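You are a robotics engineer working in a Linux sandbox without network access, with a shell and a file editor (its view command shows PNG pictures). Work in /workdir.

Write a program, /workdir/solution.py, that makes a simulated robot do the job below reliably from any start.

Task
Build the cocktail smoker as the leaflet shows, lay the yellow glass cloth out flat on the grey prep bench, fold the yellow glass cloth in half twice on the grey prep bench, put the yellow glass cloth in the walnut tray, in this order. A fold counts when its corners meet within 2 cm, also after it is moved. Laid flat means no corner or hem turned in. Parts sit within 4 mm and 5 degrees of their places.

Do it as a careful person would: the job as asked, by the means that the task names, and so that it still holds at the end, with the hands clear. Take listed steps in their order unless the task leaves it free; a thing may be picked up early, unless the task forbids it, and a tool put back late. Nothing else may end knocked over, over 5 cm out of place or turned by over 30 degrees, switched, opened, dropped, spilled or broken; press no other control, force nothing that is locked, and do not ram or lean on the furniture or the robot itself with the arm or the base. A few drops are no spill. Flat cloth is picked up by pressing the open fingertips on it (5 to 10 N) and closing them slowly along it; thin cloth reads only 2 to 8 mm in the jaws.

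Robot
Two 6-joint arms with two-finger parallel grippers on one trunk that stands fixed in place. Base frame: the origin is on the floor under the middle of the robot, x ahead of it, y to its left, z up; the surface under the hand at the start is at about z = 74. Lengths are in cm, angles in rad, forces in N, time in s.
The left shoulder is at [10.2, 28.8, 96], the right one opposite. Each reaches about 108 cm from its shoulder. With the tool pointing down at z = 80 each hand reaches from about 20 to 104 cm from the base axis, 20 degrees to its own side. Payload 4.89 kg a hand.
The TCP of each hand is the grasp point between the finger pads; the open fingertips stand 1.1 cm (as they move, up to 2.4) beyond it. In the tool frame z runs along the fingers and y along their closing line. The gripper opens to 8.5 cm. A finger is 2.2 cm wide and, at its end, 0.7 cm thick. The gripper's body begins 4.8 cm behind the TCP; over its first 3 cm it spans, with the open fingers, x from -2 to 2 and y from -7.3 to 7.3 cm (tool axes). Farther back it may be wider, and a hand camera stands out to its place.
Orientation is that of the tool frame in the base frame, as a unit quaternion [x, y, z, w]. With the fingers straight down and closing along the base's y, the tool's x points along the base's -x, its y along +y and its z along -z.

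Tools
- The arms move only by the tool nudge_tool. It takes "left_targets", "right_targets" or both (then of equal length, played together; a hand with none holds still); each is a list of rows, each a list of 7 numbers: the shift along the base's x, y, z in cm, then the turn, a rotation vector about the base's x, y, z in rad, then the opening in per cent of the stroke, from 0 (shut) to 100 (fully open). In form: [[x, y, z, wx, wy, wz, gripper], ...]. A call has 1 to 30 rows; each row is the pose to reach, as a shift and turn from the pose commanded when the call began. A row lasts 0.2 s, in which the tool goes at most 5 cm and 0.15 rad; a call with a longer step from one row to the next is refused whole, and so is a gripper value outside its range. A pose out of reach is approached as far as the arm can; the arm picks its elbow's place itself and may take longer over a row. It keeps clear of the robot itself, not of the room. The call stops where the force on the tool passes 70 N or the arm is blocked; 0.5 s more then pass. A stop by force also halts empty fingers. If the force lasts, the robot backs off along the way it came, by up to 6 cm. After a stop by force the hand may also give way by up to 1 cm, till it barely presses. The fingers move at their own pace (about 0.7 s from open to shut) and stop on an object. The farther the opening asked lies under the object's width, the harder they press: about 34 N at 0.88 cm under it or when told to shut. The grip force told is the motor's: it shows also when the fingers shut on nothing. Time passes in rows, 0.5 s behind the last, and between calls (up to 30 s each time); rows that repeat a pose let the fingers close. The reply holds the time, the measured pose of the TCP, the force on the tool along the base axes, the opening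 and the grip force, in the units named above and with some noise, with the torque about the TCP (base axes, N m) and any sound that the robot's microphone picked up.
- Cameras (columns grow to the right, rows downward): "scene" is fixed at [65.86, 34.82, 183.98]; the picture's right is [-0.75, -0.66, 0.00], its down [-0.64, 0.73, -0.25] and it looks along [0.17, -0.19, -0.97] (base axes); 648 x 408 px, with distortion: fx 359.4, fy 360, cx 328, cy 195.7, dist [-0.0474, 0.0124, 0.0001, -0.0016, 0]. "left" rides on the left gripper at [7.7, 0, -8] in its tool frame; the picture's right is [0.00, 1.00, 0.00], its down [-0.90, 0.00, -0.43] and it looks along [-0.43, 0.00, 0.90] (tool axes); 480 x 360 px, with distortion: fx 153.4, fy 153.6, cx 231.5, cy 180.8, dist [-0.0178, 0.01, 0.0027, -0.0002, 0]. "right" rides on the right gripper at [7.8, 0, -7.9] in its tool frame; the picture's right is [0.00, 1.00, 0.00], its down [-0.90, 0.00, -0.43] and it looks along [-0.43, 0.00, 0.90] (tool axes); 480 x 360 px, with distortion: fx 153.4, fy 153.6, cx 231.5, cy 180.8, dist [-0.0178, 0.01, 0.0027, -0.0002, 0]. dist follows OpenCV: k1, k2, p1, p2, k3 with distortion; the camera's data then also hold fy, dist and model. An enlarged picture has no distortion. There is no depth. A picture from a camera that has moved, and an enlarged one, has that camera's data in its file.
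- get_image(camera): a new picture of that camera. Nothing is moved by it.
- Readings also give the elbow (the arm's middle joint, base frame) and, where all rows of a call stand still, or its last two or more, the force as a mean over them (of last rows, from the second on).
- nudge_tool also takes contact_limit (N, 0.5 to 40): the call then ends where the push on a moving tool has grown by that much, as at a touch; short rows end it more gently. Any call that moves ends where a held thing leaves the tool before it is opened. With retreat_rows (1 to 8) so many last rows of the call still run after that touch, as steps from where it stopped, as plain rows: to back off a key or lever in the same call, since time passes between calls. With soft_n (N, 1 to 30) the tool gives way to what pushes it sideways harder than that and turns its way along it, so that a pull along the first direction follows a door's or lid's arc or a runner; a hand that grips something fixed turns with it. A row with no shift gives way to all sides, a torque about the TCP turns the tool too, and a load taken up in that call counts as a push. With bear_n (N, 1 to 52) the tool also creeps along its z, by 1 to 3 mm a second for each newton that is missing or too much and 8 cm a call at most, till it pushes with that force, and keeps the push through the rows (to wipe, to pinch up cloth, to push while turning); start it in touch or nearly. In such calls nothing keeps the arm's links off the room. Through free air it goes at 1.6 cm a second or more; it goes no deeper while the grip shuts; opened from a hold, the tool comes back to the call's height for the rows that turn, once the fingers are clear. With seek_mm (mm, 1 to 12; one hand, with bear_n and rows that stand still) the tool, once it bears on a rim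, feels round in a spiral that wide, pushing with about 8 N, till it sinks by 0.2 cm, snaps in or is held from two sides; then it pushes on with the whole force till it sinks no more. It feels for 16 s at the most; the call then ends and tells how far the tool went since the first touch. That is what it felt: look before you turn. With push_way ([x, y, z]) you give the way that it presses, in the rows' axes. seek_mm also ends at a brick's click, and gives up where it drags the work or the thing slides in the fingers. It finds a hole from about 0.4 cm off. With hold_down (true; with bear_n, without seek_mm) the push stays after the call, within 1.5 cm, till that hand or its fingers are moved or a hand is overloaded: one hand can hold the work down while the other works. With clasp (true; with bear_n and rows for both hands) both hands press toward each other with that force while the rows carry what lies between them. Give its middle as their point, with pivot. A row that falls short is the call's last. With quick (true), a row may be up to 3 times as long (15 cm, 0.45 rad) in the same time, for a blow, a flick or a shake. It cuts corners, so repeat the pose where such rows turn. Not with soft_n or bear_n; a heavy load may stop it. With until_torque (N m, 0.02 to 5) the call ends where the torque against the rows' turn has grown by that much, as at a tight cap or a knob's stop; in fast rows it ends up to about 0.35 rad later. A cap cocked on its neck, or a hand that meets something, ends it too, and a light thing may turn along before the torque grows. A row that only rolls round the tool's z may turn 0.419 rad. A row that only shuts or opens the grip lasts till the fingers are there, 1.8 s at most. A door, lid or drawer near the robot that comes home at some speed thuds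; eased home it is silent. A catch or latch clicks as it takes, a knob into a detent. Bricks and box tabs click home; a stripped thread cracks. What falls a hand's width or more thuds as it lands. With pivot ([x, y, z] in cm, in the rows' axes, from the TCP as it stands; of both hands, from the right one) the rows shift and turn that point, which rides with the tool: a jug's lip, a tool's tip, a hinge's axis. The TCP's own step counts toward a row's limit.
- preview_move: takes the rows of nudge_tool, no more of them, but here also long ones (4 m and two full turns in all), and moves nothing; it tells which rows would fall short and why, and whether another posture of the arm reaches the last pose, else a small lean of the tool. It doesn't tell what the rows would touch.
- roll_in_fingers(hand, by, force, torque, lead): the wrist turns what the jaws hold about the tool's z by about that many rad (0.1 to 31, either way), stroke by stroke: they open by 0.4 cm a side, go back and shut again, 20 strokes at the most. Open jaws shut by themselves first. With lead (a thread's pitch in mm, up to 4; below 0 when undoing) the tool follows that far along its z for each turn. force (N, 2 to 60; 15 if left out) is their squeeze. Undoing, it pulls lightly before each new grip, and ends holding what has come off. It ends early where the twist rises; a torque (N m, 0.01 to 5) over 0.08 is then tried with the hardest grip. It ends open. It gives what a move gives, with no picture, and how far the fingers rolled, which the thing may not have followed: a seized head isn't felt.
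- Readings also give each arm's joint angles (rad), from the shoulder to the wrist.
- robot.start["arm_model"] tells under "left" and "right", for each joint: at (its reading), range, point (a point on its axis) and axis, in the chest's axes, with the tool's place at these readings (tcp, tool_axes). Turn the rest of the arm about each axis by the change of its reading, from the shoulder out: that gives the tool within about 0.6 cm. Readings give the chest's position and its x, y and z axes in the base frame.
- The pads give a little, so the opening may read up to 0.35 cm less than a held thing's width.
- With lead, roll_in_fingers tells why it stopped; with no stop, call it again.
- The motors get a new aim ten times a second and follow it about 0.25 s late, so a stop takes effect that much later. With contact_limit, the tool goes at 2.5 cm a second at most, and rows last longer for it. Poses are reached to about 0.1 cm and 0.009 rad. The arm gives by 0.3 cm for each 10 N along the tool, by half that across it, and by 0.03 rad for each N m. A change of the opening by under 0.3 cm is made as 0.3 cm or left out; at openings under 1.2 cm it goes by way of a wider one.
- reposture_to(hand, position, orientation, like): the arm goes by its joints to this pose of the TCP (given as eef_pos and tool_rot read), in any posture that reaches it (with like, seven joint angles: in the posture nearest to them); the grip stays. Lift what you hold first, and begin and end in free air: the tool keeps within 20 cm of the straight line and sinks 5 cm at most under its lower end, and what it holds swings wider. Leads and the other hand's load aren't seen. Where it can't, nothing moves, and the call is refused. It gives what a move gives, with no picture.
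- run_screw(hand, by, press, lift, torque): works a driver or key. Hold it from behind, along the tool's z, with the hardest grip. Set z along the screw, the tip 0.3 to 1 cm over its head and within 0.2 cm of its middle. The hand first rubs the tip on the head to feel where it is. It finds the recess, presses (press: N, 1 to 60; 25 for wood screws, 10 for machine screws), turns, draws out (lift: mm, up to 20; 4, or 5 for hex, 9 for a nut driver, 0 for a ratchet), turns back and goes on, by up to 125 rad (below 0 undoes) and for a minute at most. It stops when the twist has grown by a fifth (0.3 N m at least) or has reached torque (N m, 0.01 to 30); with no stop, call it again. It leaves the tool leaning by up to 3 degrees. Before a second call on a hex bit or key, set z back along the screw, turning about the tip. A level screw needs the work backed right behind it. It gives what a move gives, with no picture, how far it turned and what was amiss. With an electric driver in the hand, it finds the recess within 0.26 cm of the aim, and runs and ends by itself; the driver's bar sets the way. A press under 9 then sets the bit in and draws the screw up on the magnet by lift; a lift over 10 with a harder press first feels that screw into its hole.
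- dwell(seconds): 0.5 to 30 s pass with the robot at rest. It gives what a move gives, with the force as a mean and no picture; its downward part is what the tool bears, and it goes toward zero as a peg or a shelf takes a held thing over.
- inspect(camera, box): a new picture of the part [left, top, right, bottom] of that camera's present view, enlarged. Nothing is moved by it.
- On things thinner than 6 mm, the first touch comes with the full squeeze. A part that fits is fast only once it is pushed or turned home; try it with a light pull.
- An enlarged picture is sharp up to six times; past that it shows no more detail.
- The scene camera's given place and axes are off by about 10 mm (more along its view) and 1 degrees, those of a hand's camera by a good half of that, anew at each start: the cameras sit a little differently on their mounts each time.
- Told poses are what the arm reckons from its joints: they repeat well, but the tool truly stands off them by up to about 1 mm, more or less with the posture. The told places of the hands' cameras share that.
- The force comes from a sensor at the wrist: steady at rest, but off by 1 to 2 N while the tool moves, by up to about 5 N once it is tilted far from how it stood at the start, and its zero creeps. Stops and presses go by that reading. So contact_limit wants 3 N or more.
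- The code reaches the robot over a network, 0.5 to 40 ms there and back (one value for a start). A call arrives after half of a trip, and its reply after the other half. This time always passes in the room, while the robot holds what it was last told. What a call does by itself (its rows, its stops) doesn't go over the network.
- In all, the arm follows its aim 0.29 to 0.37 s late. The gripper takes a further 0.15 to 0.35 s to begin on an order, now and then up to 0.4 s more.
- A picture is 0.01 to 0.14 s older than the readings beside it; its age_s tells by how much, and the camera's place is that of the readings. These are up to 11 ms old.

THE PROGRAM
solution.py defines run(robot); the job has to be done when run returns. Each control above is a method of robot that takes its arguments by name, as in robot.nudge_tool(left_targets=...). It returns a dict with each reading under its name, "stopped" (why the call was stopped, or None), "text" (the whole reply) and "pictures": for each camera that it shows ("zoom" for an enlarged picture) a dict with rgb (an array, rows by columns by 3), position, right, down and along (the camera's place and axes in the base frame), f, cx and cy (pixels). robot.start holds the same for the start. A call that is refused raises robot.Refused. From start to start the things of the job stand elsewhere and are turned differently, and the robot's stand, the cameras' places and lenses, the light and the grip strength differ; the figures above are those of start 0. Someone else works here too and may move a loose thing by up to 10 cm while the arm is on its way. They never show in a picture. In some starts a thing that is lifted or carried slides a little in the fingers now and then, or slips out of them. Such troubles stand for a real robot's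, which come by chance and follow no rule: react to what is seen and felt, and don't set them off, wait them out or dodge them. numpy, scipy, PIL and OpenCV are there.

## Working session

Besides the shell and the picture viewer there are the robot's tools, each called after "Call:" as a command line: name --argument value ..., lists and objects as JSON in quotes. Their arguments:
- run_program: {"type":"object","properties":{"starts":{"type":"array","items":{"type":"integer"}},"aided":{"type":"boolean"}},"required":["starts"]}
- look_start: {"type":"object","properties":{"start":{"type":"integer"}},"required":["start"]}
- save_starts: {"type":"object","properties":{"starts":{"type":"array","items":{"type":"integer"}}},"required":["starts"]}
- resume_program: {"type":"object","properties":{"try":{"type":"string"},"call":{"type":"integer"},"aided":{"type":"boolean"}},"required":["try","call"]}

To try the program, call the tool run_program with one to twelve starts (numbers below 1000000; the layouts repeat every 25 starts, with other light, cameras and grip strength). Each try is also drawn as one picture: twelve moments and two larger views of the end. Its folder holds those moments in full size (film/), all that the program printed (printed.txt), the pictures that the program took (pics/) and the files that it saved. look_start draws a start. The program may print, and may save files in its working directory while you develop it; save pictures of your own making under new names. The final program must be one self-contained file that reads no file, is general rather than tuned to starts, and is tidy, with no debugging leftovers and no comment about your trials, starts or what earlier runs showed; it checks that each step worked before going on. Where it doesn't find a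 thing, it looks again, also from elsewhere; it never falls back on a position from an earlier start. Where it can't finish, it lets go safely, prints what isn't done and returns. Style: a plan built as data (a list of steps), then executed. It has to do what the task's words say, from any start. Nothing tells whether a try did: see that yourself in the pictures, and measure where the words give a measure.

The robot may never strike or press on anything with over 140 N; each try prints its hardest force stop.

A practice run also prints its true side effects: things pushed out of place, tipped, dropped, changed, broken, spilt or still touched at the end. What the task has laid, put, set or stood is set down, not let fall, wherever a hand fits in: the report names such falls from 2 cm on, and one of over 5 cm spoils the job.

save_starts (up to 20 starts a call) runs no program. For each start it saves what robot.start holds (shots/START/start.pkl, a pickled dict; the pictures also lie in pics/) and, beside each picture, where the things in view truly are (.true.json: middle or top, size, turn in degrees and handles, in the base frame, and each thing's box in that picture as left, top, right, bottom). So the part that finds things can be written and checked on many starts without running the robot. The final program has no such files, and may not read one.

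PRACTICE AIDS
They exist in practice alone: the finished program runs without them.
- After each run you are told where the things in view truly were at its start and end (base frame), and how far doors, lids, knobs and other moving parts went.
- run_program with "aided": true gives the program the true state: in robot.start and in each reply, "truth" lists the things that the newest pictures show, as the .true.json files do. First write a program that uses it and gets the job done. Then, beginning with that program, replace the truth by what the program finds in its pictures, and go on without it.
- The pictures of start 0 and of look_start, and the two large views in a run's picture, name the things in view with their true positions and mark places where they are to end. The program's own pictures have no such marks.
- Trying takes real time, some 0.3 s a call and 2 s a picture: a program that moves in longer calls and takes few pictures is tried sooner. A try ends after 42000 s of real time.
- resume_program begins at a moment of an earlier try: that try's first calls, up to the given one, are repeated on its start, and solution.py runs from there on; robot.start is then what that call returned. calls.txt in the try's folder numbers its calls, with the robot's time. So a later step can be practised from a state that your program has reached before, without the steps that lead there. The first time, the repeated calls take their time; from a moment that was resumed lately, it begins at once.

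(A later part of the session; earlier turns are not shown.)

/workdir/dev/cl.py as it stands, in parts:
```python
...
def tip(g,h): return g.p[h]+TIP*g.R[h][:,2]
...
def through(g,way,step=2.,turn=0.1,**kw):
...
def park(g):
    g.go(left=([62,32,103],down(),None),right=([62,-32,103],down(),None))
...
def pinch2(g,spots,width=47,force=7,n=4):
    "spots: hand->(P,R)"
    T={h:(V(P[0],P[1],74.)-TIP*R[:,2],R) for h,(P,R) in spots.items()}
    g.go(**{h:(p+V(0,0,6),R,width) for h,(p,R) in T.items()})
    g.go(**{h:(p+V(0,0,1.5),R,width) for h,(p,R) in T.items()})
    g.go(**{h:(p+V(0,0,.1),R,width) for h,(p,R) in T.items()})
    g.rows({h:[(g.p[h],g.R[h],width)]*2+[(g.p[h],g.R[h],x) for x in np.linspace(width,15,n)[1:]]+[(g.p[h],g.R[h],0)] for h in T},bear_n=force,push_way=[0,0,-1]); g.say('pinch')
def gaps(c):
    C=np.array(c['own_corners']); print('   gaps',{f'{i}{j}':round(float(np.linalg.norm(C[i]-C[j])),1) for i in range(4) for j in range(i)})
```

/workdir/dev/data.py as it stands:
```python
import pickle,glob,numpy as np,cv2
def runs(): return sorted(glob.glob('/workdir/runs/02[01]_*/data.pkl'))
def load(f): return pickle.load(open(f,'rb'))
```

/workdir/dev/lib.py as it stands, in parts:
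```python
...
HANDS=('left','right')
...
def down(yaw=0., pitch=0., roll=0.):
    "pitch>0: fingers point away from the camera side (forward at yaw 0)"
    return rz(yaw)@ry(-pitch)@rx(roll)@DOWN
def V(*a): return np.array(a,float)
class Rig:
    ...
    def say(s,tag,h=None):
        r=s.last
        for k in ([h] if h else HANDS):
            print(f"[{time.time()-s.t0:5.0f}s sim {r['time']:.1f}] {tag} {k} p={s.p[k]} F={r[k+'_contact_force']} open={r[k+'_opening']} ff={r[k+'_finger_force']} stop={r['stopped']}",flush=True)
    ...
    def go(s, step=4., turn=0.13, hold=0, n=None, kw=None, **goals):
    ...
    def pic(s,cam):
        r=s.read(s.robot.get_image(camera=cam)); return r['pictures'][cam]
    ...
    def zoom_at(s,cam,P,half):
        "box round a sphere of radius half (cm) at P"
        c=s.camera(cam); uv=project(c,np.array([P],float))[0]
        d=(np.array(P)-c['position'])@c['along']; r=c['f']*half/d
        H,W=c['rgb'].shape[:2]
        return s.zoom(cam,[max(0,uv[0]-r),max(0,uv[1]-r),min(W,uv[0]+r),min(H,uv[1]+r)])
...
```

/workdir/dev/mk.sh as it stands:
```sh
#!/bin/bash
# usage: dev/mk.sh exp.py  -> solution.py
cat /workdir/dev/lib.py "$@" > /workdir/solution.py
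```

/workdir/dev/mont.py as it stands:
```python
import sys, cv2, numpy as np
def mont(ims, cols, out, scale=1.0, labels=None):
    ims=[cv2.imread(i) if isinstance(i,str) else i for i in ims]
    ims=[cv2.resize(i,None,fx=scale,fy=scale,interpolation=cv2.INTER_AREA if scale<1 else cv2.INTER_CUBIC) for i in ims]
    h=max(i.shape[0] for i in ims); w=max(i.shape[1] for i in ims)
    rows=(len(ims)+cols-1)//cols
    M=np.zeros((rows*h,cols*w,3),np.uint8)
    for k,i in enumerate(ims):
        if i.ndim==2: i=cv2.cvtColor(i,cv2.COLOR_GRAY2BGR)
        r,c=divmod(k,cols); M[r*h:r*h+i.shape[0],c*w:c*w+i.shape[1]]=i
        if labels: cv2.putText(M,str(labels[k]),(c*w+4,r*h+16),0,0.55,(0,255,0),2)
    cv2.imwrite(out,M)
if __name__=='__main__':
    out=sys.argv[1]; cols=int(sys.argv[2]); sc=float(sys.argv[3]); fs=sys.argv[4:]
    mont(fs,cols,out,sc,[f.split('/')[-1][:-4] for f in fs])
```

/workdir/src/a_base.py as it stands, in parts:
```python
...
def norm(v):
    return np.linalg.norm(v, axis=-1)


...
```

View /workdir/view/a.png

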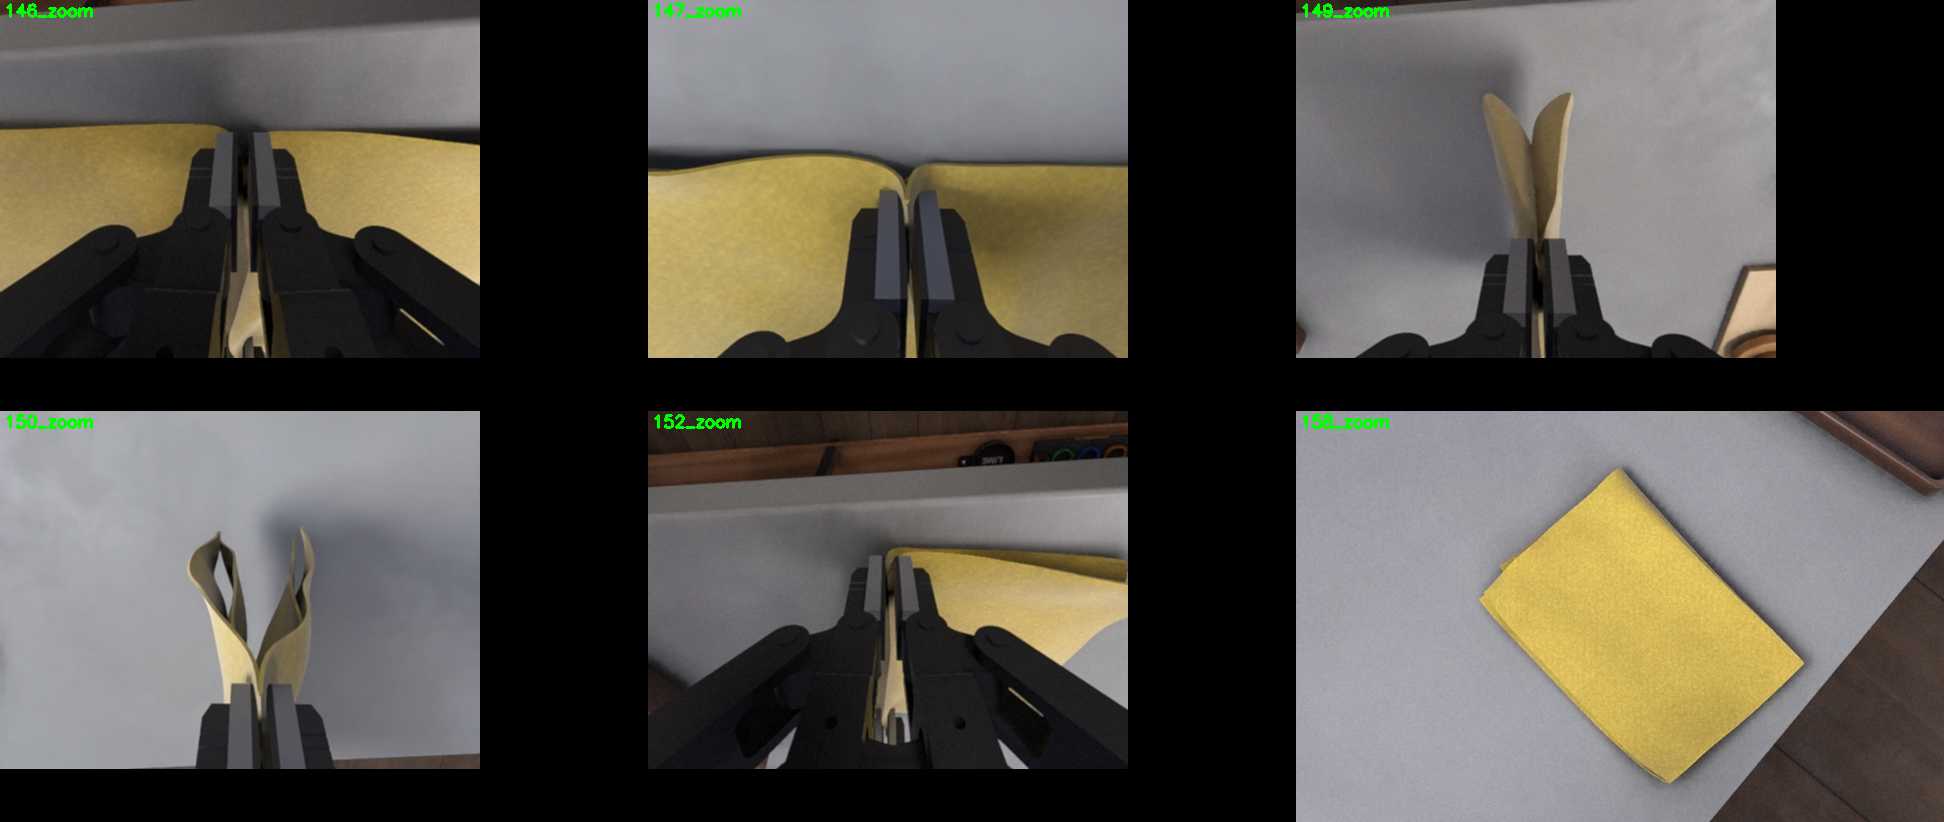

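```bash
cd /workdir; cat > dev/e12.py <<'E'

def run(robot):
    import os; print(os.getcwd())
    g=Rig(robot); g.g['left']=g.g['right']=0
    A,B=tip(g,'left'),tip(g,'right'); mid=(A+B)/2; L=np.linalg.norm(A-B); a0=np.arctan2(*(A-B)[1::-1])
    def two(m,ang,lean,roll=0.):
        u=V(np.cos(ang),np.sin(ang),0); T=Rot.from_rotvec(-u*roll).as_matrix()
        return {'left':(m+u*L/2,T@down(ang-np.pi,0.),None),'right':(m-u*L/2,T@down(ang,lean),None)}
    def show(tag):
        g.pic('scene'); C=np.array(g.truth['yellow glass cloth']['own_corners']); print(tag,C.tolist()); gaps(g.truth['yellow glass cloth'])
    way=[two(mid+(V(88,2,91)-mid)*s,a0+(np.pi/2-a0)*s,0.25*(1-s)) for s in np.linspace(0.1,1,10)]
    through(g,way,step=2); show('turned')
    r=1.1
    through(g,[two(V(88,2,91),np.pi/2,0,r*s) for s in (.25,.5,.75,1,1)]); show('rolled'); g.say('rolled')
    way=[two(V(88-x,2,74+z),np.pi/2,0,q) for x,z,q in ((0,14.5,r),(3,11.5,r),(8,7,r),(12,3.5,r),(15,1.5,0.9))]
    through(g,way,step=1.5); g.say('laid'); show('laid')
    g.zoom_at('right',tip(g,'right'),8)
    g.go(left=(None,None,18),right=(None,None,18),hold=1)
    g.go(**{h:(g.p[h]-5*g.R[h][:,2]+V(0,0,1),None,None) for h in HANDS},step=2)
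    show('free')
    g.go(**{h:(g.p[h]+V(0,0,10),None,None) for h in HANDS})
    g.go(left=([62,25,103],down(-np.pi/2),None),right=([62,-25,103],down(np.pi/2),None)); park(g)
    g.zoom_at('scene',[80,2,74],15)
E
dev/mk.sh dev/cl.py dev/e12.py
```

```text
(no output)
```

Call:
resume_program --try "runs/016_start0" --call 116 --aided true

```text
start 0: the program ran to its end; ended at 192 s after 17 calls; force stops 0; side effects: none; picture: runs/025_start0/film.png
truly, at the start (base frame, cm): serving slate middle [67.6, 31.7, 75.1], turned -116.0 degrees; small rocks glass middle [90.2, 48.8, 77.8], turned -44.0 degrees; oak smoker top middle [93.7, 28.8, 77.0], turned -179.0 degrees; steel burner cup middle [84.3, 37.9, 76.2], turned -179.0 degrees; dark smoker lid middle [83.4, 31.5, 75.9], turned 87.0 degrees; yellow glass cloth middle [81.9, -1.3, 76.0], its own corners [[84.1, -10.0, 74.1], [72.7, -2.2, 74.4], [70.1, -5.6, 74.4], [95.0, 2.1, 74.1]], 34% lying open; grey prep bench top [96.8, 2.3, 74.0], turned -90.0 degrees; cloth tray top [75.5, -36.6, 74.6], turned -86.0 degrees; walnut tray middle [75.5, -36.6, 75.3], turned -86.0 degrees; smoker board middle [89.4, 33.5, 74.4], turned -89.0 degrees
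truly, at the end (base frame, cm): serving slate middle [67.6, 31.7, 75.1], turned -116.0 degrees; small rocks glass middle [90.2, 48.8, 77.8], turned -44.0 degrees; oak smoker top middle [93.7, 28.8, 77.0], turned -179.0 degrees; steel burner cup middle [84.3, 37.9, 76.2], turned -179.0 degrees; dark smoker lid middle [83.4, 31.5, 75.9], turned 87.0 degrees; yellow glass cloth middle [80.1, -0.1, 75.1], its own corners [[84.8, 12.4, 74.1], [86.9, 0.8, 74.1], [85.4, 2.3, 74.1], [84.0, 11.7, 74.2]], 31% lying open; grey prep bench top [96.8, 2.3, 74.0], turned -90.0 degrees; cloth tray top [75.5, -36.6, 74.6], turned -86.0 degrees; walnut tray middle [75.5, -36.6, 75.3], turned -86.0 degrees; smoker board middle [89.4, 33.5, 74.4], turned -89.0 degrees; small white bowl middle [65.3, -62.2, 75.4], turned 180.0 degrees
/workdir/runs/025_start0
turned [[88.6, 12.1, 78.9], [87.2, 2.1, 74.1], [85.4, 2.7, 74.1], [88.3, 11.4, 79.6]]
   gaps {'10': 11.2, '20': 11.0, '21': 1.9, '30': 1.0, '31': 10.9, '32': 10.7}
rolled [[89.4, 12.3, 80.3], [87.3, 1.9, 74.1], [85.8, 2.5, 74.1], [88.3, 11.4, 79.4]]
   gaps {'10': 12.3, '20': 12.1, '21': 1.6, '30': 1.7, '31': 10.9, '32': 10.7}
[   36s sim 177.1] rolled left p=[85.77 10.49 92.09] F=[-4.0, 2.7, 0.2] open=0.25 ff=33.6 stop=None
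[   36s sim 177.1] rolled right p=[85.86 -6.52 92.15] F=[1.4, 0.1, 0.2] open=0.33 ff=34.1 stop=None
[   50s sim 181.3] laid left p=[71.17 10.52 77.03] F=[-3.1, 2.2, -0.3] open=0.25 ff=33.9 stop=None
[   50s sim 181.3] laid right p=[71.12 -6.48 77.01] F=[1.4, 0.2, 0.5] open=0.33 ff=33.5 stop=None
laid [[85.0, 12.1, 74.1], [86.9, 0.8, 74.1], [85.4, 2.3, 74.1], [84.0, 11.6, 74.2]]
   gaps {'10': 11.5, '20': 9.8, '21': 2.1, '30': 1.1, '31': 11.2, '32': 9.4}
free [[84.8, 12.4, 74.1], [86.9, 0.8, 74.1], [85.4, 2.3, 74.1], [84.0, 11.7, 74.2]]
   gaps {'10': 11.8, '20': 10.1, '21': 2.1, '30': 1.1, '31': 11.3, '32': 9.5}
```

```bash
cd /workdir; grep -E "open=" runs/016_start0/printed.txt runs/015_start0/printed.txt runs/018_start0/printed.txt| cut -c1-170; sed -n '104,135p' runs/025_start0/calls.txt | cut -c1-150
```

```text
runs/016_start0/printed.txt:[    5s sim 158.4] over left p=[77.74  4.01 89.04] F=[-0.7, 0.2, 1.0] open=4.65 ff=0.1 stop=None
runs/016_start0/printed.txt:[    5s sim 158.4] over right p=[58.02  0.34 88.98] F=[0.5, -0.3, 0.6] open=4.67 ff=0.1 stop=None
runs/016_start0/printed.txt:[   27s sim 166.1] pinch left p=[77.83  3.97 76.55] F=[-1.2, 0.2, 6.1] open=0.25 ff=33.7 stop=None
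runs/016_start0/printed.txt:[   27s sim 166.1] pinch right p=[60.49  5.38 76.63] F=[-0.3, 0.7, 7.5] open=0.33 ff=33.8 stop=None
runs/016_start0/printed.txt:[   44s sim 169.0] up left p=[77.83  4.   93.11] F=[-1.7, 0.2, 0.0] open=0.25 ff=33.5 stop=None
runs/016_start0/printed.txt:[   44s sim 169.0] up right p=[60.29  5.26 92.95] F=[2.2, -0.5, -0.1] open=0.33 ff=33.3 stop=None
runs/016_start0/printed.txt:[   64s sim 173.6] laid left p=[76.84 -8.99 77.22] F=[-3.3, 0.8, 1.6] open=0.25 ff=33.5 stop=None
runs/016_start0/printed.txt:[   64s sim 173.6] laid right p=[59.28 -7.48 77.21] F=[3.6, -0.6, 2.4] open=0.4 ff=34.1 stop=None
runs/015_start0/printed.txt:[   35s sim 134.0] pinch left p=[82.63 16.1  76.46] F=[1.2, -0.1, 7.0] open=0.35 ff=4.8 stop=None
runs/015_start0/printed.txt:[   35s sim 134.0] pinch right p=[80.26 -8.62 76.48] F=[-1.9, -1.0, 9.1] open=0.33 ff=4.0 stop=None
runs/015_start0/printed.txt:[   48s sim 137.4] up left p=[82.46 16.3  99.16] F=[-0.3, -0.1, 0.0] open=0.25 ff=34.0 stop=None
runs/015_start0/printed.txt:[   48s sim 137.4] up right p=[80.12 -8.86 99.03] F=[-0.2, -0.1, -0.2] open=0.28 ff=4.2 stop=None
runs/015_start0/printed.txt:[   70s sim 143.4] laid left p=[62.64 18.13 77.38] F=[0.6, -0.1, 1.3] open=0.25 ff=33.5 stop=None
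runs/015_start0/printed.txt:[   70s sim 143.4] laid right p=[60.23 -6.94 77.34] F=[0.1, -0.5, 0.0] open=0.28 ff=3.3 stop=None
runs/018_start0/printed.txt:[   25s sim 174.5] laid left p=[77.16 -4.27 80.77] F=[-3.2, 0.8, 2.1] open=0.25 ff=33.9 stop=None
runs/018_start0/printed.txt:[   25s sim 174.5] laid right p=[59.59 -3.44 80.53] F=[-0.1, -2.1, 0.7] open=0.33 ff=33.5 stop=None
104 151.8 s get_image
105 155.1 s nudge_tool
106 158.4 s nudge_tool
107 159.6 s nudge_tool
108 160.7 s nudge_tool
109 161.6 s nudge_tool
110 166.1 s nudge_tool
111 166.1 s get_image
112 166.2 s get_image
113 166.2 s get_image
114 166.3 s inspect
115 166.3 s inspect
116 169.0 s nudge_tool
117 173.8 s nudge_tool
118 173.8 s get_image
119 177.1 s nudge_tool
120 177.2 s get_image
121 181.3 s nudge_tool
122 181.3 s get_image
123 181.3 s get_image
124 181.4 s get_image
125 181.4 s get_image
126 181.5 s inspect
127 183.0 s nudge_tool
128 184.3 s nudge_tool
129 184.3 s get_image
130 185.6 s nudge_tool
131 188.6 s nudge_tool
132 191.8 s nudge_tool
133 191.9 s inspect
```

View /workdir/runs/025_start0/film.png

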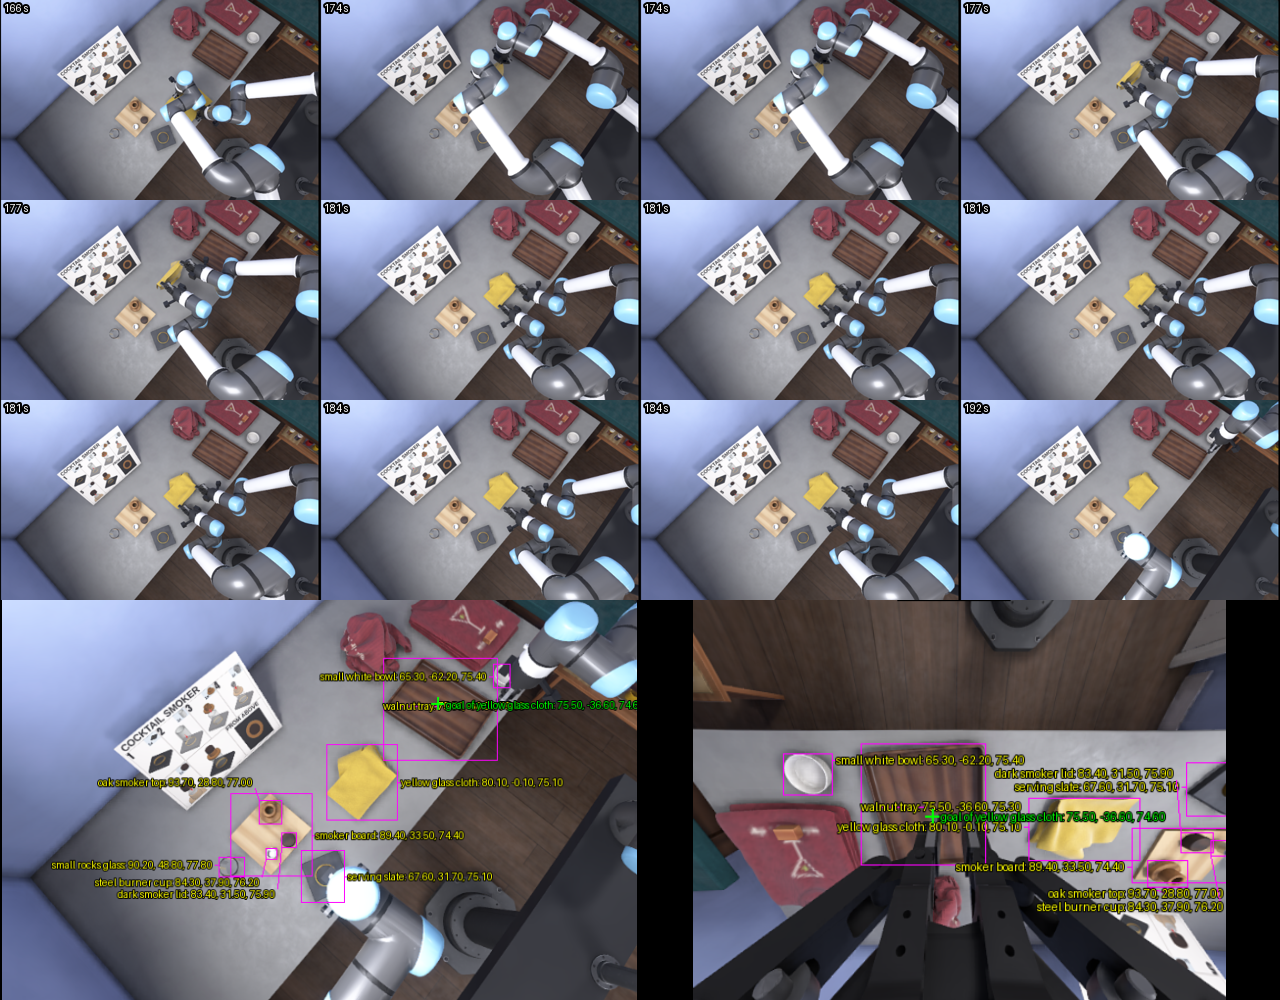

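```bash
cd /workdir; for f in e2 e3; do echo "#### $f"; cat dev/$f.py; done; for r in 005 006 007 008; do echo == $r; grep -E "cloth|pinch|sides" runs/${r}_start0/printed.txt | sed -E "s/.*own_corners': (\[\[.*\]\])/\1/" | cut -c1-150; ls runs/${r}_start0/pics | grep zoom.png | tr '\n' ' '; done
```

```text
#### e2

def run(robot):
    g=Rig(robot); c=g.cloth()
    C=np.array(c['own_corners']); mid=np.array(c['centre'])
    g.go(right=([62,-25,100],down(),None),left=([75,20,105],down(),None))
    P=C[3]-1.2*V(.9,.4,0)
    R=lean('left',P,0.)
    pinch(g,'left',P,R,width=35); g.cloth()
    g.zoom_at('left',P,6)
    g.go(left=(g.p['left']+V(0,0,8),None,None),step=2); g.cloth()
    g.zoom_at('left',g.p['left'],8)
    g.go(left=([84,16,86],down(0,0,-.3),None),step=2); g.cloth()
    g.go(right=([68,-10,95],down(),None)); g.pic('right'); g.zoom_at('scene',mid,22)
    C=np.array(g.cloth()['own_corners'])
    P=C[2]+1.5*V(.85,.5,0)
    pinch(g,'right',P,down(0),width=35); g.cloth()
    g.go(right=(g.p['right']+V(0,0,8),None,None),step=2); g.cloth()
    g.go(right=([72,-14,108],down(0,0,.3),None),left=([72,14,108],down(0,0,-.3),None),step=3); g.say('up'); g.cloth()
    g.zoom_at('scene',[72,0,95],28)
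    for w in (16,17,18,18.5,19):
        g.go(right=([72,-w,108],None,None),left=([72,w,108],None,None),hold=3); g.say('w%.1f'%w); print(g.last['left_mean force'],g.last['right_mean force']); g.cloth()
        if abs(g.last['left_mean force'][1]-g.last['right_mean force'][1])>4: break
    g.zoom_at('scene',[72,0,95],28); g.pic('left'); g.pic('right')
#### e3

def run(robot):
    g=Rig(robot); g.pic('scene'); g.g['right']=0; c=g.cloth()
    g.go(right=([80,-25,92],down(0,0,.3),None),left=([70,12,100],down(),40),step=2); 
    g.pic('left'); C=np.array(g.cloth()['own_corners'])
    g.zoom_at('left',C[3],8)
    a=C[2]-C[3]; b=C[0]-C[3]; a[2]=b[2]=0; a/=np.linalg.norm(a); b/=np.linalg.norm(b)
    print(a,b)
    d=(a+b)/np.linalg.norm(a+b)
    P=C[3]+2*d
    yaw=(np.arctan2(d[1],d[0])-np.pi/2+np.pi/2)%np.pi-np.pi/2
    pinch(g,'left',P,down(yaw),width=45); g.cloth()
    g.zoom_at('left',P,6)
    g.go(left=(g.p['left']+V(0,0,8),None,None),step=2); g.cloth()
    g.go(right=([72,-14,106],down(0,0,.3),None),left=([72,14,106],down(0,0,-.3),None),step=3); g.say('up'); g.cloth()
    g.zoom_at('scene',[72,0,95],28)
    for w in (16,17,18,18.5,19):
        g.go(right=([72,-w,106],None,None),left=([72,w,106],None,None),hold=3); g.say('w%.1f'%w); print(g.last['left_mean force'],g.last['right_mean force']); g.cloth()
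        if abs(g.last['left_mean force'][1]-g.last['right_mean force'][1])>4: break
    g.zoom_at('scene',[72,0,95],28); g.pic('left'); g.pic('right')
== 005
[[84.1, -10.0, 74.1], [72.7, -2.2, 74.4], [70.1, -5.6, 74.4], [95.0, 2.1, 74.1]], 'lies_open': 0.34}
[   15s sim 10.3] pinch left p=[93.53  1.76 76.52] F=[-1.7, 1.9, 6.9] open=0.0 ff=27.5 stop=None
[[84.0, -10.0, 74.1], [72.5, -2.1, 74.2], [68.8, -3.8, 74.5], [95.4, 1.4, 74.1]], 'lies_open': 0.34}
[[84.0, -10.0, 74.1], [72.5, -2.1, 74.2], [68.8, -3.9, 74.5], [95.4, 1.0, 74.1]], 'lies_open': 0.35}
[[84.0, -10.0, 74.1], [72.5, -2.1, 74.2], [68.8, -3.9, 74.5], [95.4, 1.0, 74.1]], 'lies_open': 0.35}
[[84.0, -10.0, 74.1], [72.5, -2.1, 74.2], [68.8, -3.9, 74.5], [95.4, 1.0, 74.1]], 'lies_open': 0.35}
[   48s sim 27.7] pinch right p=[70.12 -3.11 76.49] F=[-1.2, -0.5, 6.6] open=0.28 ff=7.0 stop=None
[[84.0, -10.0, 74.1], [72.4, -2.5, 74.1], [68.9, -3.1, 75.4], [95.5, 1.7, 74.1]], 'lies_open': 0.34}
[[84.0, -10.0, 74.1], [71.6, -3.6, 74.9], [68.8, -3.2, 83.0], [95.3, 2.4, 74.1]], 'lies_open': 0.34}
[[86.2, -11.5, 74.1], [67.6, -8.3, 84.6], [70.7, -13.6, 107.0], [70.0, 0.8, 74.1]], 'lies_open': 0.26}
[[86.2, -11.5, 74.1], [66.8, -13.3, 84.3], [70.7, -15.7, 106.9], [69.3, -0.8, 74.1]], 'lies_open': 0.25}
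[[86.2, -11.5, 74.1], [66.3, -12.8, 84.6], [70.6, -16.7, 106.9], [69.0, -1.6, 74.1]], 'lies_open': 0.26}
[[86.2, -11.5, 74.1], [66.4, -13.6, 84.6], [70.7, -17.6, 106.9], [68.5, -4.2, 74.1]], 'lies_open': 0.25}
[[86.2, -11.6, 74.1], [66.2, -14.1, 84.8], [70.6, -18.2, 107.0], [68.5, -4.2, 74.1]], 'lies_open': 0.26}
[[86.2, -11.6, 74.1], [66.0, -15.1, 84.7], [70.7, -18.7, 106.9], [68.4, -4.4, 74.1]], 'lies_open': 0.26}
007_zoom.png 010_zoom.png 014_zoom.png 023_zoom.png 031_zoom.png == 006
[[86.2, -11.6, 74.1], [66.2, -14.8, 84.7], [70.7, -18.7, 106.8], [68.4, -4.4, 74.1]], 'lies_open': 0.26}
[[86.2, -11.5, 74.1], [74.9, -20.5, 74.3], [78.6, -24.7, 90.9], [68.5, -5.3, 74.1]], 'lies_open': 0.38}
[   46s sim 50.4] pinch left p=[70.08 -6.6  76.41] F=[0.1, -0.5, 6.5] open=0.25 ff=33.6 stop=None
[[86.2, -11.0, 74.1], [75.0, -19.9, 74.1], [78.6, -24.6, 91.0], [70.0, -6.5, 74.0]], 'lies_open': 0.38}
[[85.3, -10.2, 74.1], [74.8, -19.9, 74.1], [78.6, -24.6, 91.0], [69.8, -6.4, 81.4]], 'lies_open': 0.38}
[[75.8, 18.8, 81.1], [71.2, -18.7, 81.9], [70.7, -13.6, 104.9], [71.9, 13.8, 103.1]], 'lies_open': 0.28}
[[76.3, 18.9, 80.9], [72.2, -19.2, 81.6], [70.6, -15.7, 105.0], [71.9, 15.8, 103.2]], 'lies_open': 0.25}
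[[76.2, 19.1, 80.8], [73.6, -19.3, 81.3], [70.8, -16.6, 104.9], [71.9, 16.7, 103.2]], 'lies_open': 0.22}
[[76.5, 19.0, 80.6], [73.9, -19.5, 81.2], [70.6, -17.7, 104.9], [72.0, 17.7, 103.1]], 'lies_open': 0.2}
[[76.2, 19.0, 80.5], [74.0, -19.7, 81.2], [70.7, -18.1, 105.0], [71.9, 18.1, 103.1]], 'lies_open': 0.2}
040_zoom.png 046_zoom.png 050_zoom.png 056_zoom.png == 007
[[76.1, 19.0, 80.5], [74.0, -19.7, 81.2], [70.7, -18.1, 105.0], [71.9, 18.1, 103.1]], 'lies_open': 0.2}
[[92.1, -12.9, 81.3], [53.4, -15.4, 80.4], [54.6, -12.7, 104.3], [89.8, -5.9, 102.8]], 'lies_open': 0.21}
[[95.9, -12.0, 74.1], [56.6, -6.4, 74.1], [61.3, 13.7, 75.9], [97.4, 12.5, 74.1]], 'lies_open': 0.85}
[[96.0, -11.9, 74.1], [56.7, -6.4, 74.1], [60.4, 13.3, 74.1], [98.5, 14.1, 74.1]], 'lies_open': 0.89}
[[96.0, -11.9, 74.1], [56.7, -6.4, 74.1], [60.1, 13.5, 74.3], [98.6, 14.3, 74.1]], 'lies_open': 0.9}
[[96.0, -11.9, 74.1], [56.7, -6.4, 74.1], [60.1, 13.5, 74.3], [98.6, 14.3, 74.1]], 'lies_open': 0.9}
   sides [39.68 20.19 38.51 26.33] diag 43.977380549550695 46.7343556711762
064_zoom.png 068_zoom.png 073_zoom.png == 008
[[96.0, -11.9, 74.1], [56.7, -6.4, 74.1], [60.1, 13.5, 74.3], [98.6, 14.3, 74.1]], 'lies_open': 0.9}
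[[95.9, -11.6, 74.1], [56.6, -6.8, 74.1], [60.2, 20.0, 74.1], [98.7, 14.4, 74.1]], 'lies_open': 0.99}
   sides [39.59 27.04 38.91 26.15] diag 47.676514134319845 47.13650390090466
[[95.9, -11.6, 74.1], [56.6, -6.8, 74.1], [60.2, 20.0, 74.1], [98.7, 14.4, 74.1]], 'lies_open': 0.99}
[[98.0, -10.1, 74.1], [58.6, -6.5, 74.1], [61.5, 20.6, 74.1], [100.5, 17.0, 74.1]], 'lies_open': 1.0}
   sides [39.56 27.25 39.17 27.22] diag 47.69423445239477 48.04019150669572
[[98.0, -10.1, 74.1], [58.6, -6.5, 74.1], [61.5, 20.6, 74.1], [100.5, 17.0, 74.1]], 'lies_open': 1.0}
[[99.9, -11.8, 74.1], [60.2, -7.9, 74.1], [63.2, 19.2, 74.1], [102.1, 15.4, 74.1]], 'lies_open': 1.0}
   sides [39.89 27.27 39.09 27.29] diag 48.04050374423649 47.94267410147247
075_zoom.png 089_zoom.png 098_zoom.png 107_zoom.png 
```

```bash
cd /workdir; python3 dev/mont.py view/a.png 4 0.8 runs/005_start0/pics/{014,031}_zoom.png runs/006_start0/pics/{040,046,056}_zoom.png runs/007_start0/pics/073_zoom.png runs/008_start0/pics/{089,107}_zoom.png; ls runs/024_start200/pics | head -40 | tr '\n' ' '
```

```text
000_left.json 000_left.png 000_right.json 000_right.png 000_scene.json 000_scene.png 001_left.json 001_left.png 002_right.json 002_right.png 006_zoom.json 006_zoom.png 007_zoom.json 007_zoom.png 008_zoom.json 008_zoom.png 009_zoom.json 009_zoom.png 010_zoom.json 010_zoom.png 011_zoom.json 011_zoom.png 012_left.json 012_left.png 014_zoom.json 014_zoom.png 015_zoom.json 015_zoom.png 016_zoom.json 016_zoom.png 017_zoom.json 017_zoom.png 018_zoom.json 018_zoom.png 019_zoom.json 019_zoom.png 020_left.json 020_left.png 023_zoom.json 023_zoom.png 
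```

View /workdir/view/a.png

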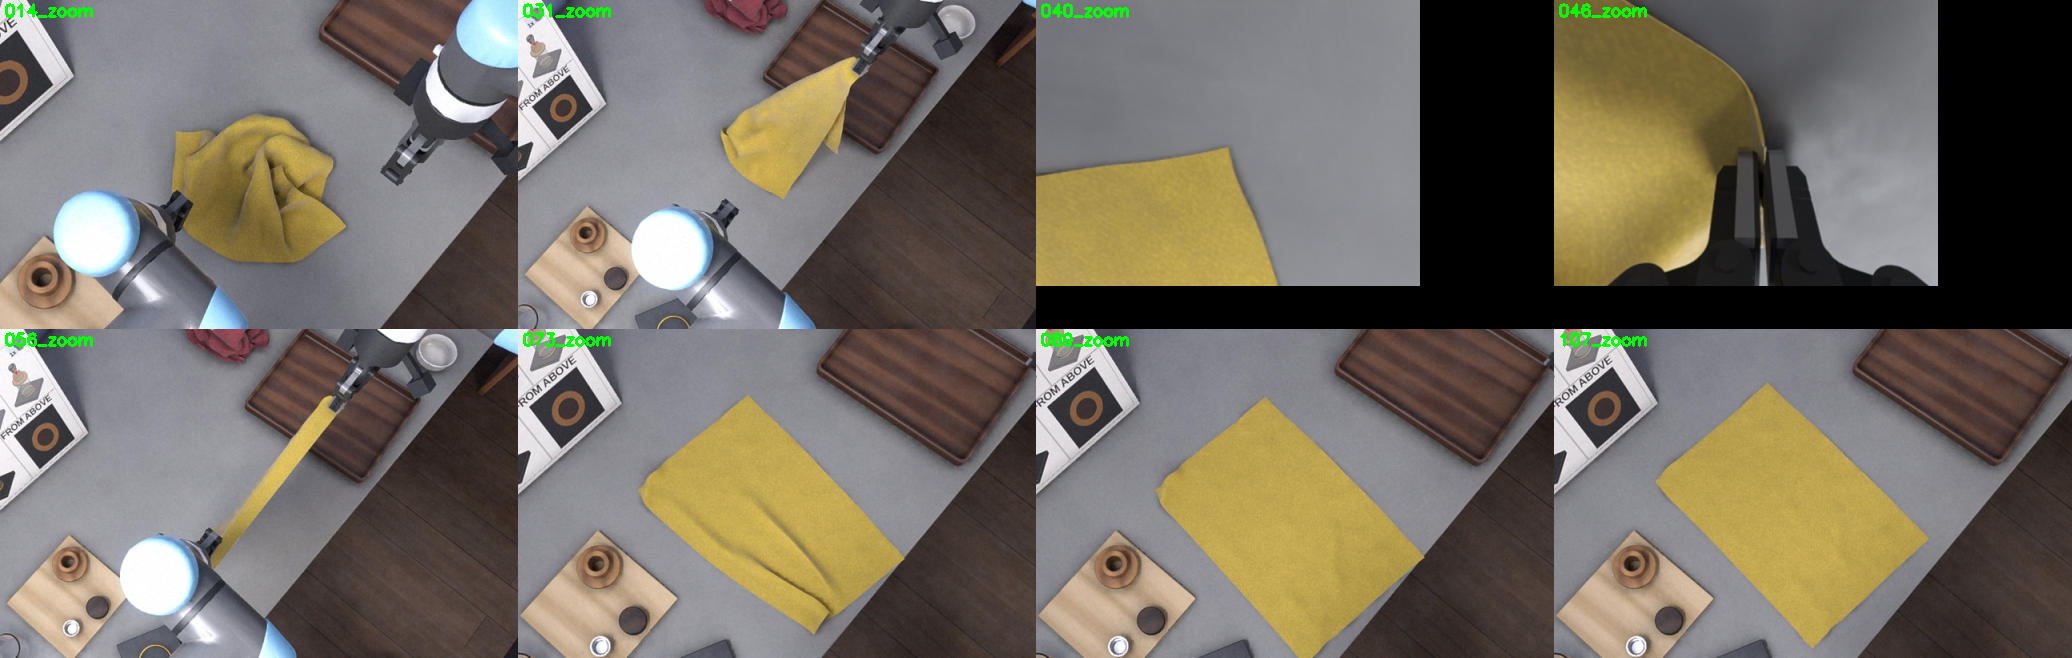

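```bash
cd /workdir; cat > dev/e13.py <<'E'

W,INSET,TENSION,FORCE,ROLL=80,2.5,0.0,8,1.1
def run(robot):
    g=Rig(robot); g.pic('scene')
    def show(tag):
        g.pic('scene'); C=np.array(g.truth['yellow glass cloth']['own_corners']); print(tag,C.tolist(),g.last['left_opening'],g.last['right_opening'],g.last['left_contact_force']); return C
    C=show('start'); C[:,2]=74
    a=(C[0]+C[1])/2; b=(C[2]+C[3])/2; v=(b-a)/np.linalg.norm(b-a); u=V(v[1],-v[0],0); a0=np.arctan2(u[1],u[0])
    A=(a+b)/2-INSET*u; B=(a+b)/2-18.3*u; L=np.linalg.norm(A-B); mid=(A+B)/2
    def two(m,ang,lean,roll=0.):
        u=V(np.cos(ang),np.sin(ang),0); T=Rot.from_rotvec(-u*roll).as_matrix()
        return {'left':(m+u*L/2,T@down(ang-np.pi,0.),None),'right':(m-u*L/2,T@down(ang,lean),None)}
    w=two(mid,a0,0.25)
    g.go(left=([72,15,97],down(a0-np.pi/2),W))
    g.go(left=(w['left'][0]+V(0,0,15),w['left'][1],W),right=(w['right'][0]+V(-3,-5,15),w['right'][1],W))
    pinch2(g,{h:w[h][:2] for h in w},width=W,force=FORCE,n=6); show('pinched')
    g.zoom_at('left',tip(g,'left'),6)
    L+=TENSION
    through(g,[two(mid+V(0,0,z),a0,0.25) for z in (3,10,17)]); show('up')
    g.zoom_at('left',tip(g,'left')-V(0,0,6),8)
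    mid=mid+V(0,0,17)
    way=[two(mid+(V(88,2,91)-mid)*s,a0+(np.pi/2-a0)*s,0.25) for s in np.linspace(0.1,1,10)]
    through(g,way,step=2); show('turned')
    r=ROLL
    through(g,[two(V(88,2,91),np.pi/2,0.25,r*s) for s in (.25,.5,.75,1,1)]); show('rolled')
    way=[two(V(88-x,2,74+z),np.pi/2,0.25,q) for x,z,q in ((0,12.5,r),(3,9.5,r),(7,6,r),(11,3,r),(13,1.8,0.9))]
    through(g,way,step=1.5); show('laid')
    g.zoom_at('right',tip(g,'right'),8)
    g.go(left=(None,None,18),right=(None,None,18),hold=1)
    g.go(**{h:(g.p[h]-5*g.R[h][:,2]+V(0,0,1),None,None) for h in HANDS},step=2)
    g.go(**{h:(g.p[h]+V(0,0,10),None,None) for h in HANDS})
    g.go(left=([62,25,103],down(-np.pi/2),None),right=([62,-25,103],down(np.pi/2),None)); park(g)
    show('free'); gaps(g.truth['yellow glass cloth'])
    g.zoom_at('scene',[80,2,74],15)
E
dev/mk.sh dev/cl.py dev/e13.py
```

```text
(no output)
```

Call:
resume_program --try "runs/015_start0" --call 103 --aided true

```text
start 0: the program ran to its end; ended at 192 s after 30 calls; force stops 0; side effects: none; picture: runs/026_start0/film.png
truly, at the start (base frame, cm): serving slate middle [67.6, 31.7, 75.1], turned -116.0 degrees; small rocks glass middle [90.2, 48.8, 77.8], turned -44.0 degrees; oak smoker top middle [93.7, 28.8, 77.0], turned -179.0 degrees; steel burner cup middle [84.3, 37.9, 76.2], turned -179.0 degrees; dark smoker lid middle [83.4, 31.5, 75.9], turned 87.0 degrees; yellow glass cloth middle [81.9, -1.3, 76.0], its own corners [[84.1, -10.0, 74.1], [72.7, -2.2, 74.4], [70.1, -5.6, 74.4], [95.0, 2.1, 74.1]], 34% lying open; grey prep bench top [96.8, 2.3, 74.0], turned -90.0 degrees; cloth tray top [75.5, -36.6, 74.6], turned -86.0 degrees; walnut tray middle [75.5, -36.6, 75.3], turned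 -86.0 degrees; smoker board middle [89.4, 33.5, 74.4], turned -89.0 degrees
truly, at the end (base frame, cm): serving slate middle [67.6, 31.7, 75.1], turned -116.0 degrees; small rocks glass middle [90.2, 48.8, 77.8], turned -44.0 degrees; oak smoker top middle [93.7, 28.8, 77.0], turned -179.0 degrees; steel burner cup middle [84.3, 37.9, 76.2], turned -179.0 degrees; dark smoker lid middle [83.4, 31.5, 75.9], turned 87.0 degrees; yellow glass cloth middle [80.3, 4.1, 74.9], its own corners [[88.9, 12.2, 74.1], [89.9, 11.0, 74.1], [86.3, 13.7, 74.2], [83.5, 14.5, 74.3]], 28% lying open; grey prep bench top [96.8, 2.3, 74.0], turned -90.0 degrees; cloth tray top [74.6, -36.3, 74.6], turned -85.0 degrees; walnut tray middle [74.6, -36.3, 75.3], turned -85.0 degrees; smoker board middle [89.4, 33.5, 74.4], turned -89.0 degrees; small white bowl middle [65.3, -62.2, 75.4], turned 180.0 degrees
start [[78.3, -10.1, 74.3], [78.1, -9.5, 74.1], [80.1, 17.9, 74.1], [80.6, 17.2, 74.1]] 2.55 2.6 [-0.2, -0.5, 0.5]
[   51s sim 166.9] pinch left p=[76.86  4.12 76.56] F=[-2.3, 1.8, 8.1] open=0.4 ff=11.6 stop=None
[   51s sim 166.9] pinch right p=[60.48  5.34 76.65] F=[1.2, -0.4, 7.7] open=0.33 ff=33.6 stop=None
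pinched [[78.2, -7.9, 74.3], [78.1, -7.4, 74.1], [82.0, 13.8, 74.1], [81.4, 13.3, 74.3]] 0.4 0.33 [-2.3, 1.8, 8.1]
up [[77.9, 3.5, 78.8], [77.8, 4.3, 78.3], [79.9, 4.1, 81.0], [79.1, 4.5, 81.6]] 0.4 0.33 [-0.7, -0.3, -0.1]
turned [[88.9, 11.4, 79.1], [87.4, 10.9, 78.7], [87.3, 13.0, 81.4], [87.0, 12.2, 82.0]] 0.4 0.33 [-0.4, -0.3, 0.8]
rolled [[90.0, 11.7, 80.4], [89.5, 11.0, 79.2], [88.1, 14.0, 81.2], [88.0, 13.6, 81.5]] 0.4 0.28 [-4.2, 3.5, 0.1]
SHORT left 6.2395507276521815 stopped in row 14 (right hand): the arm was blocked (forearm on something outside); the commanded pose is now the measured one o 100 N
chest position: [-0.01, 0.01, 95.99]
chest axes: [[1.0, 0.0, 0.0], [0.0, 1.0, 0.0], [0.0, 0.0, 1.0]]
hardest press of base, trunk or arm so far: 97 N
stops so far: 1
stopped in row 14 (right hand): the arm was blocked (forearm on something outside); the commanded pose is now the measured one
SHORT right 7.7954024890160305 stopped in row 14 (right hand): the arm was blocked (forearm on something outside); the commanded pose is now the measured one o 100 N
chest position: [-0.01, 0.01, 95.99]
chest axes: [[1.0, 0.0, 0.0], [0.0, 1.0, 0.0], [0.0, 0.0, 1.0]]
hardest press of base, trunk or arm so far: 97 N
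stops so far: 1
stopped in row 14 (right hand): the arm was blocked (forearm on something outside); the commanded pose is now the measured one
laid [[90.4, 10.3, 74.2], [89.8, 10.0, 74.1], [86.2, 12.4, 74.1], [83.2, 12.9, 74.8]] 0.4 0.28 [-4.5, 2.5, 0.4]
free [[88.9, 12.2, 74.1], [89.9, 11.0, 74.1], [86.3, 13.7, 74.2], [83.5, 14.5, 74.3]] 1.48 1.48 [-0.3, -0.6, 0.7]
   gaps {'10': 1.6, '20': 3.0, '21': 4.5, '30': 5.9, '31': 7.3, '32': 2.9}
```

```bash
cd /workdir; cat dev/v.py; python3 - <<'E'
import pickle
d=pickle.load(open('dev/over.pkl','rb')) if False else None
E
grep -n "over.pkl" dev/*.py | head -3; cat dev/lay.py | head -30; cat runs/024_start200/pics/012_left.json
```

```text
import sys,glob; sys.path.insert(0,'/workdir/dev')
for _f in sorted(glob.glob('/workdir/src/*.py')): exec(compile(open(_f).read(),_f,'exec'))
from data import *; from mont import mont
import time
np.set_printoptions(precision=2,suppress=True,linewidth=170)
NAMES={'small rocks glass':GLASS,'oak smoker top':TOP,'steel burner cup':CUP,'dark smoker lid':LID}
def draw(part,pose,pic,edges=False):
    im=pic.rgb[:,:,::-1].copy()
    if edges: im[norm(pic.edges)>0.3]=(255,255,0)
    P,Dr=outline(part,pose,pic.eye)
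    for u in pic.pixels(P): cv2.circle(im,(int(round(u[0]*8)),int(round(u[1]*8))),10,(0,0,255),-1,cv2.LINE_AA,3)
    return im
dev/t4.py:17:pickle.dump([([p.__dict__ for p in o],T,{n:[p.__dict__ for p in v] for n,v in C.items()}) for o,T,C in O],open('/workdir/dev/over.pkl','wb'))
dev/t5.py:2:O=pickle.load(open('/workdir/dev/over.pkl','rb'))
dev/t6.py:2:O=pickle.load(open('/workdir/dev/over.pkl','rb'))
import json,numpy as np
def things(i):
    T={}
    for c in ['scene','left','right']:
        for x in json.load(open(f'/workdir/shots/{i}/pics/000_{c}.true.json'))['things']: T[x['name']]=x
    return T
def poly(c,sx,sy,yaw):
    a=np.radians(yaw); R=np.array([[np.cos(a),-np.sin(a)],[np.sin(a),np.cos(a)]])
    return np.array([[sx,sy],[-sx,sy],[-sx,-sy],[sx,-sy]])/2@R.T+np.array(c[:2])
if __name__=='__main__':
  for i in range(25):
    T=things(i); t=T['cloth tray']; s=T['serving slate']
    tp=poly(t['top'],25,31,t['yaw']); sp=poly(s['centre'],12,12,s['yaw'])
    k=tp[:,1].argmax(); m=sp[:,1].argmin()
    print(i,'tray top',tp[k].round(1),'x',tp[:,0].min().round(1),tp[:,0].max().round(1),'slate low',sp[m].round(1),'gap',(sp[m,1]-tp[k,1]).round(1),'stack',s['centre'][1], 'edge',T['grey prep bench']['top'][0]-39.5)
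{"position": [74.23, 34.0, 113.04], "right": [0.0006, 1.0, -0.0003], "down": [0.903, -0.0004, 0.4296], "along": [0.4296, -0.0006, -0.903], "f": 153.4, "cx": 231.5, "cy": 180.8, "fy": 153.6, "dist": [-0.0178, 0.01, 0.0027, -0.0002, 0], "model": "radial", "age_s": 0.111}
```

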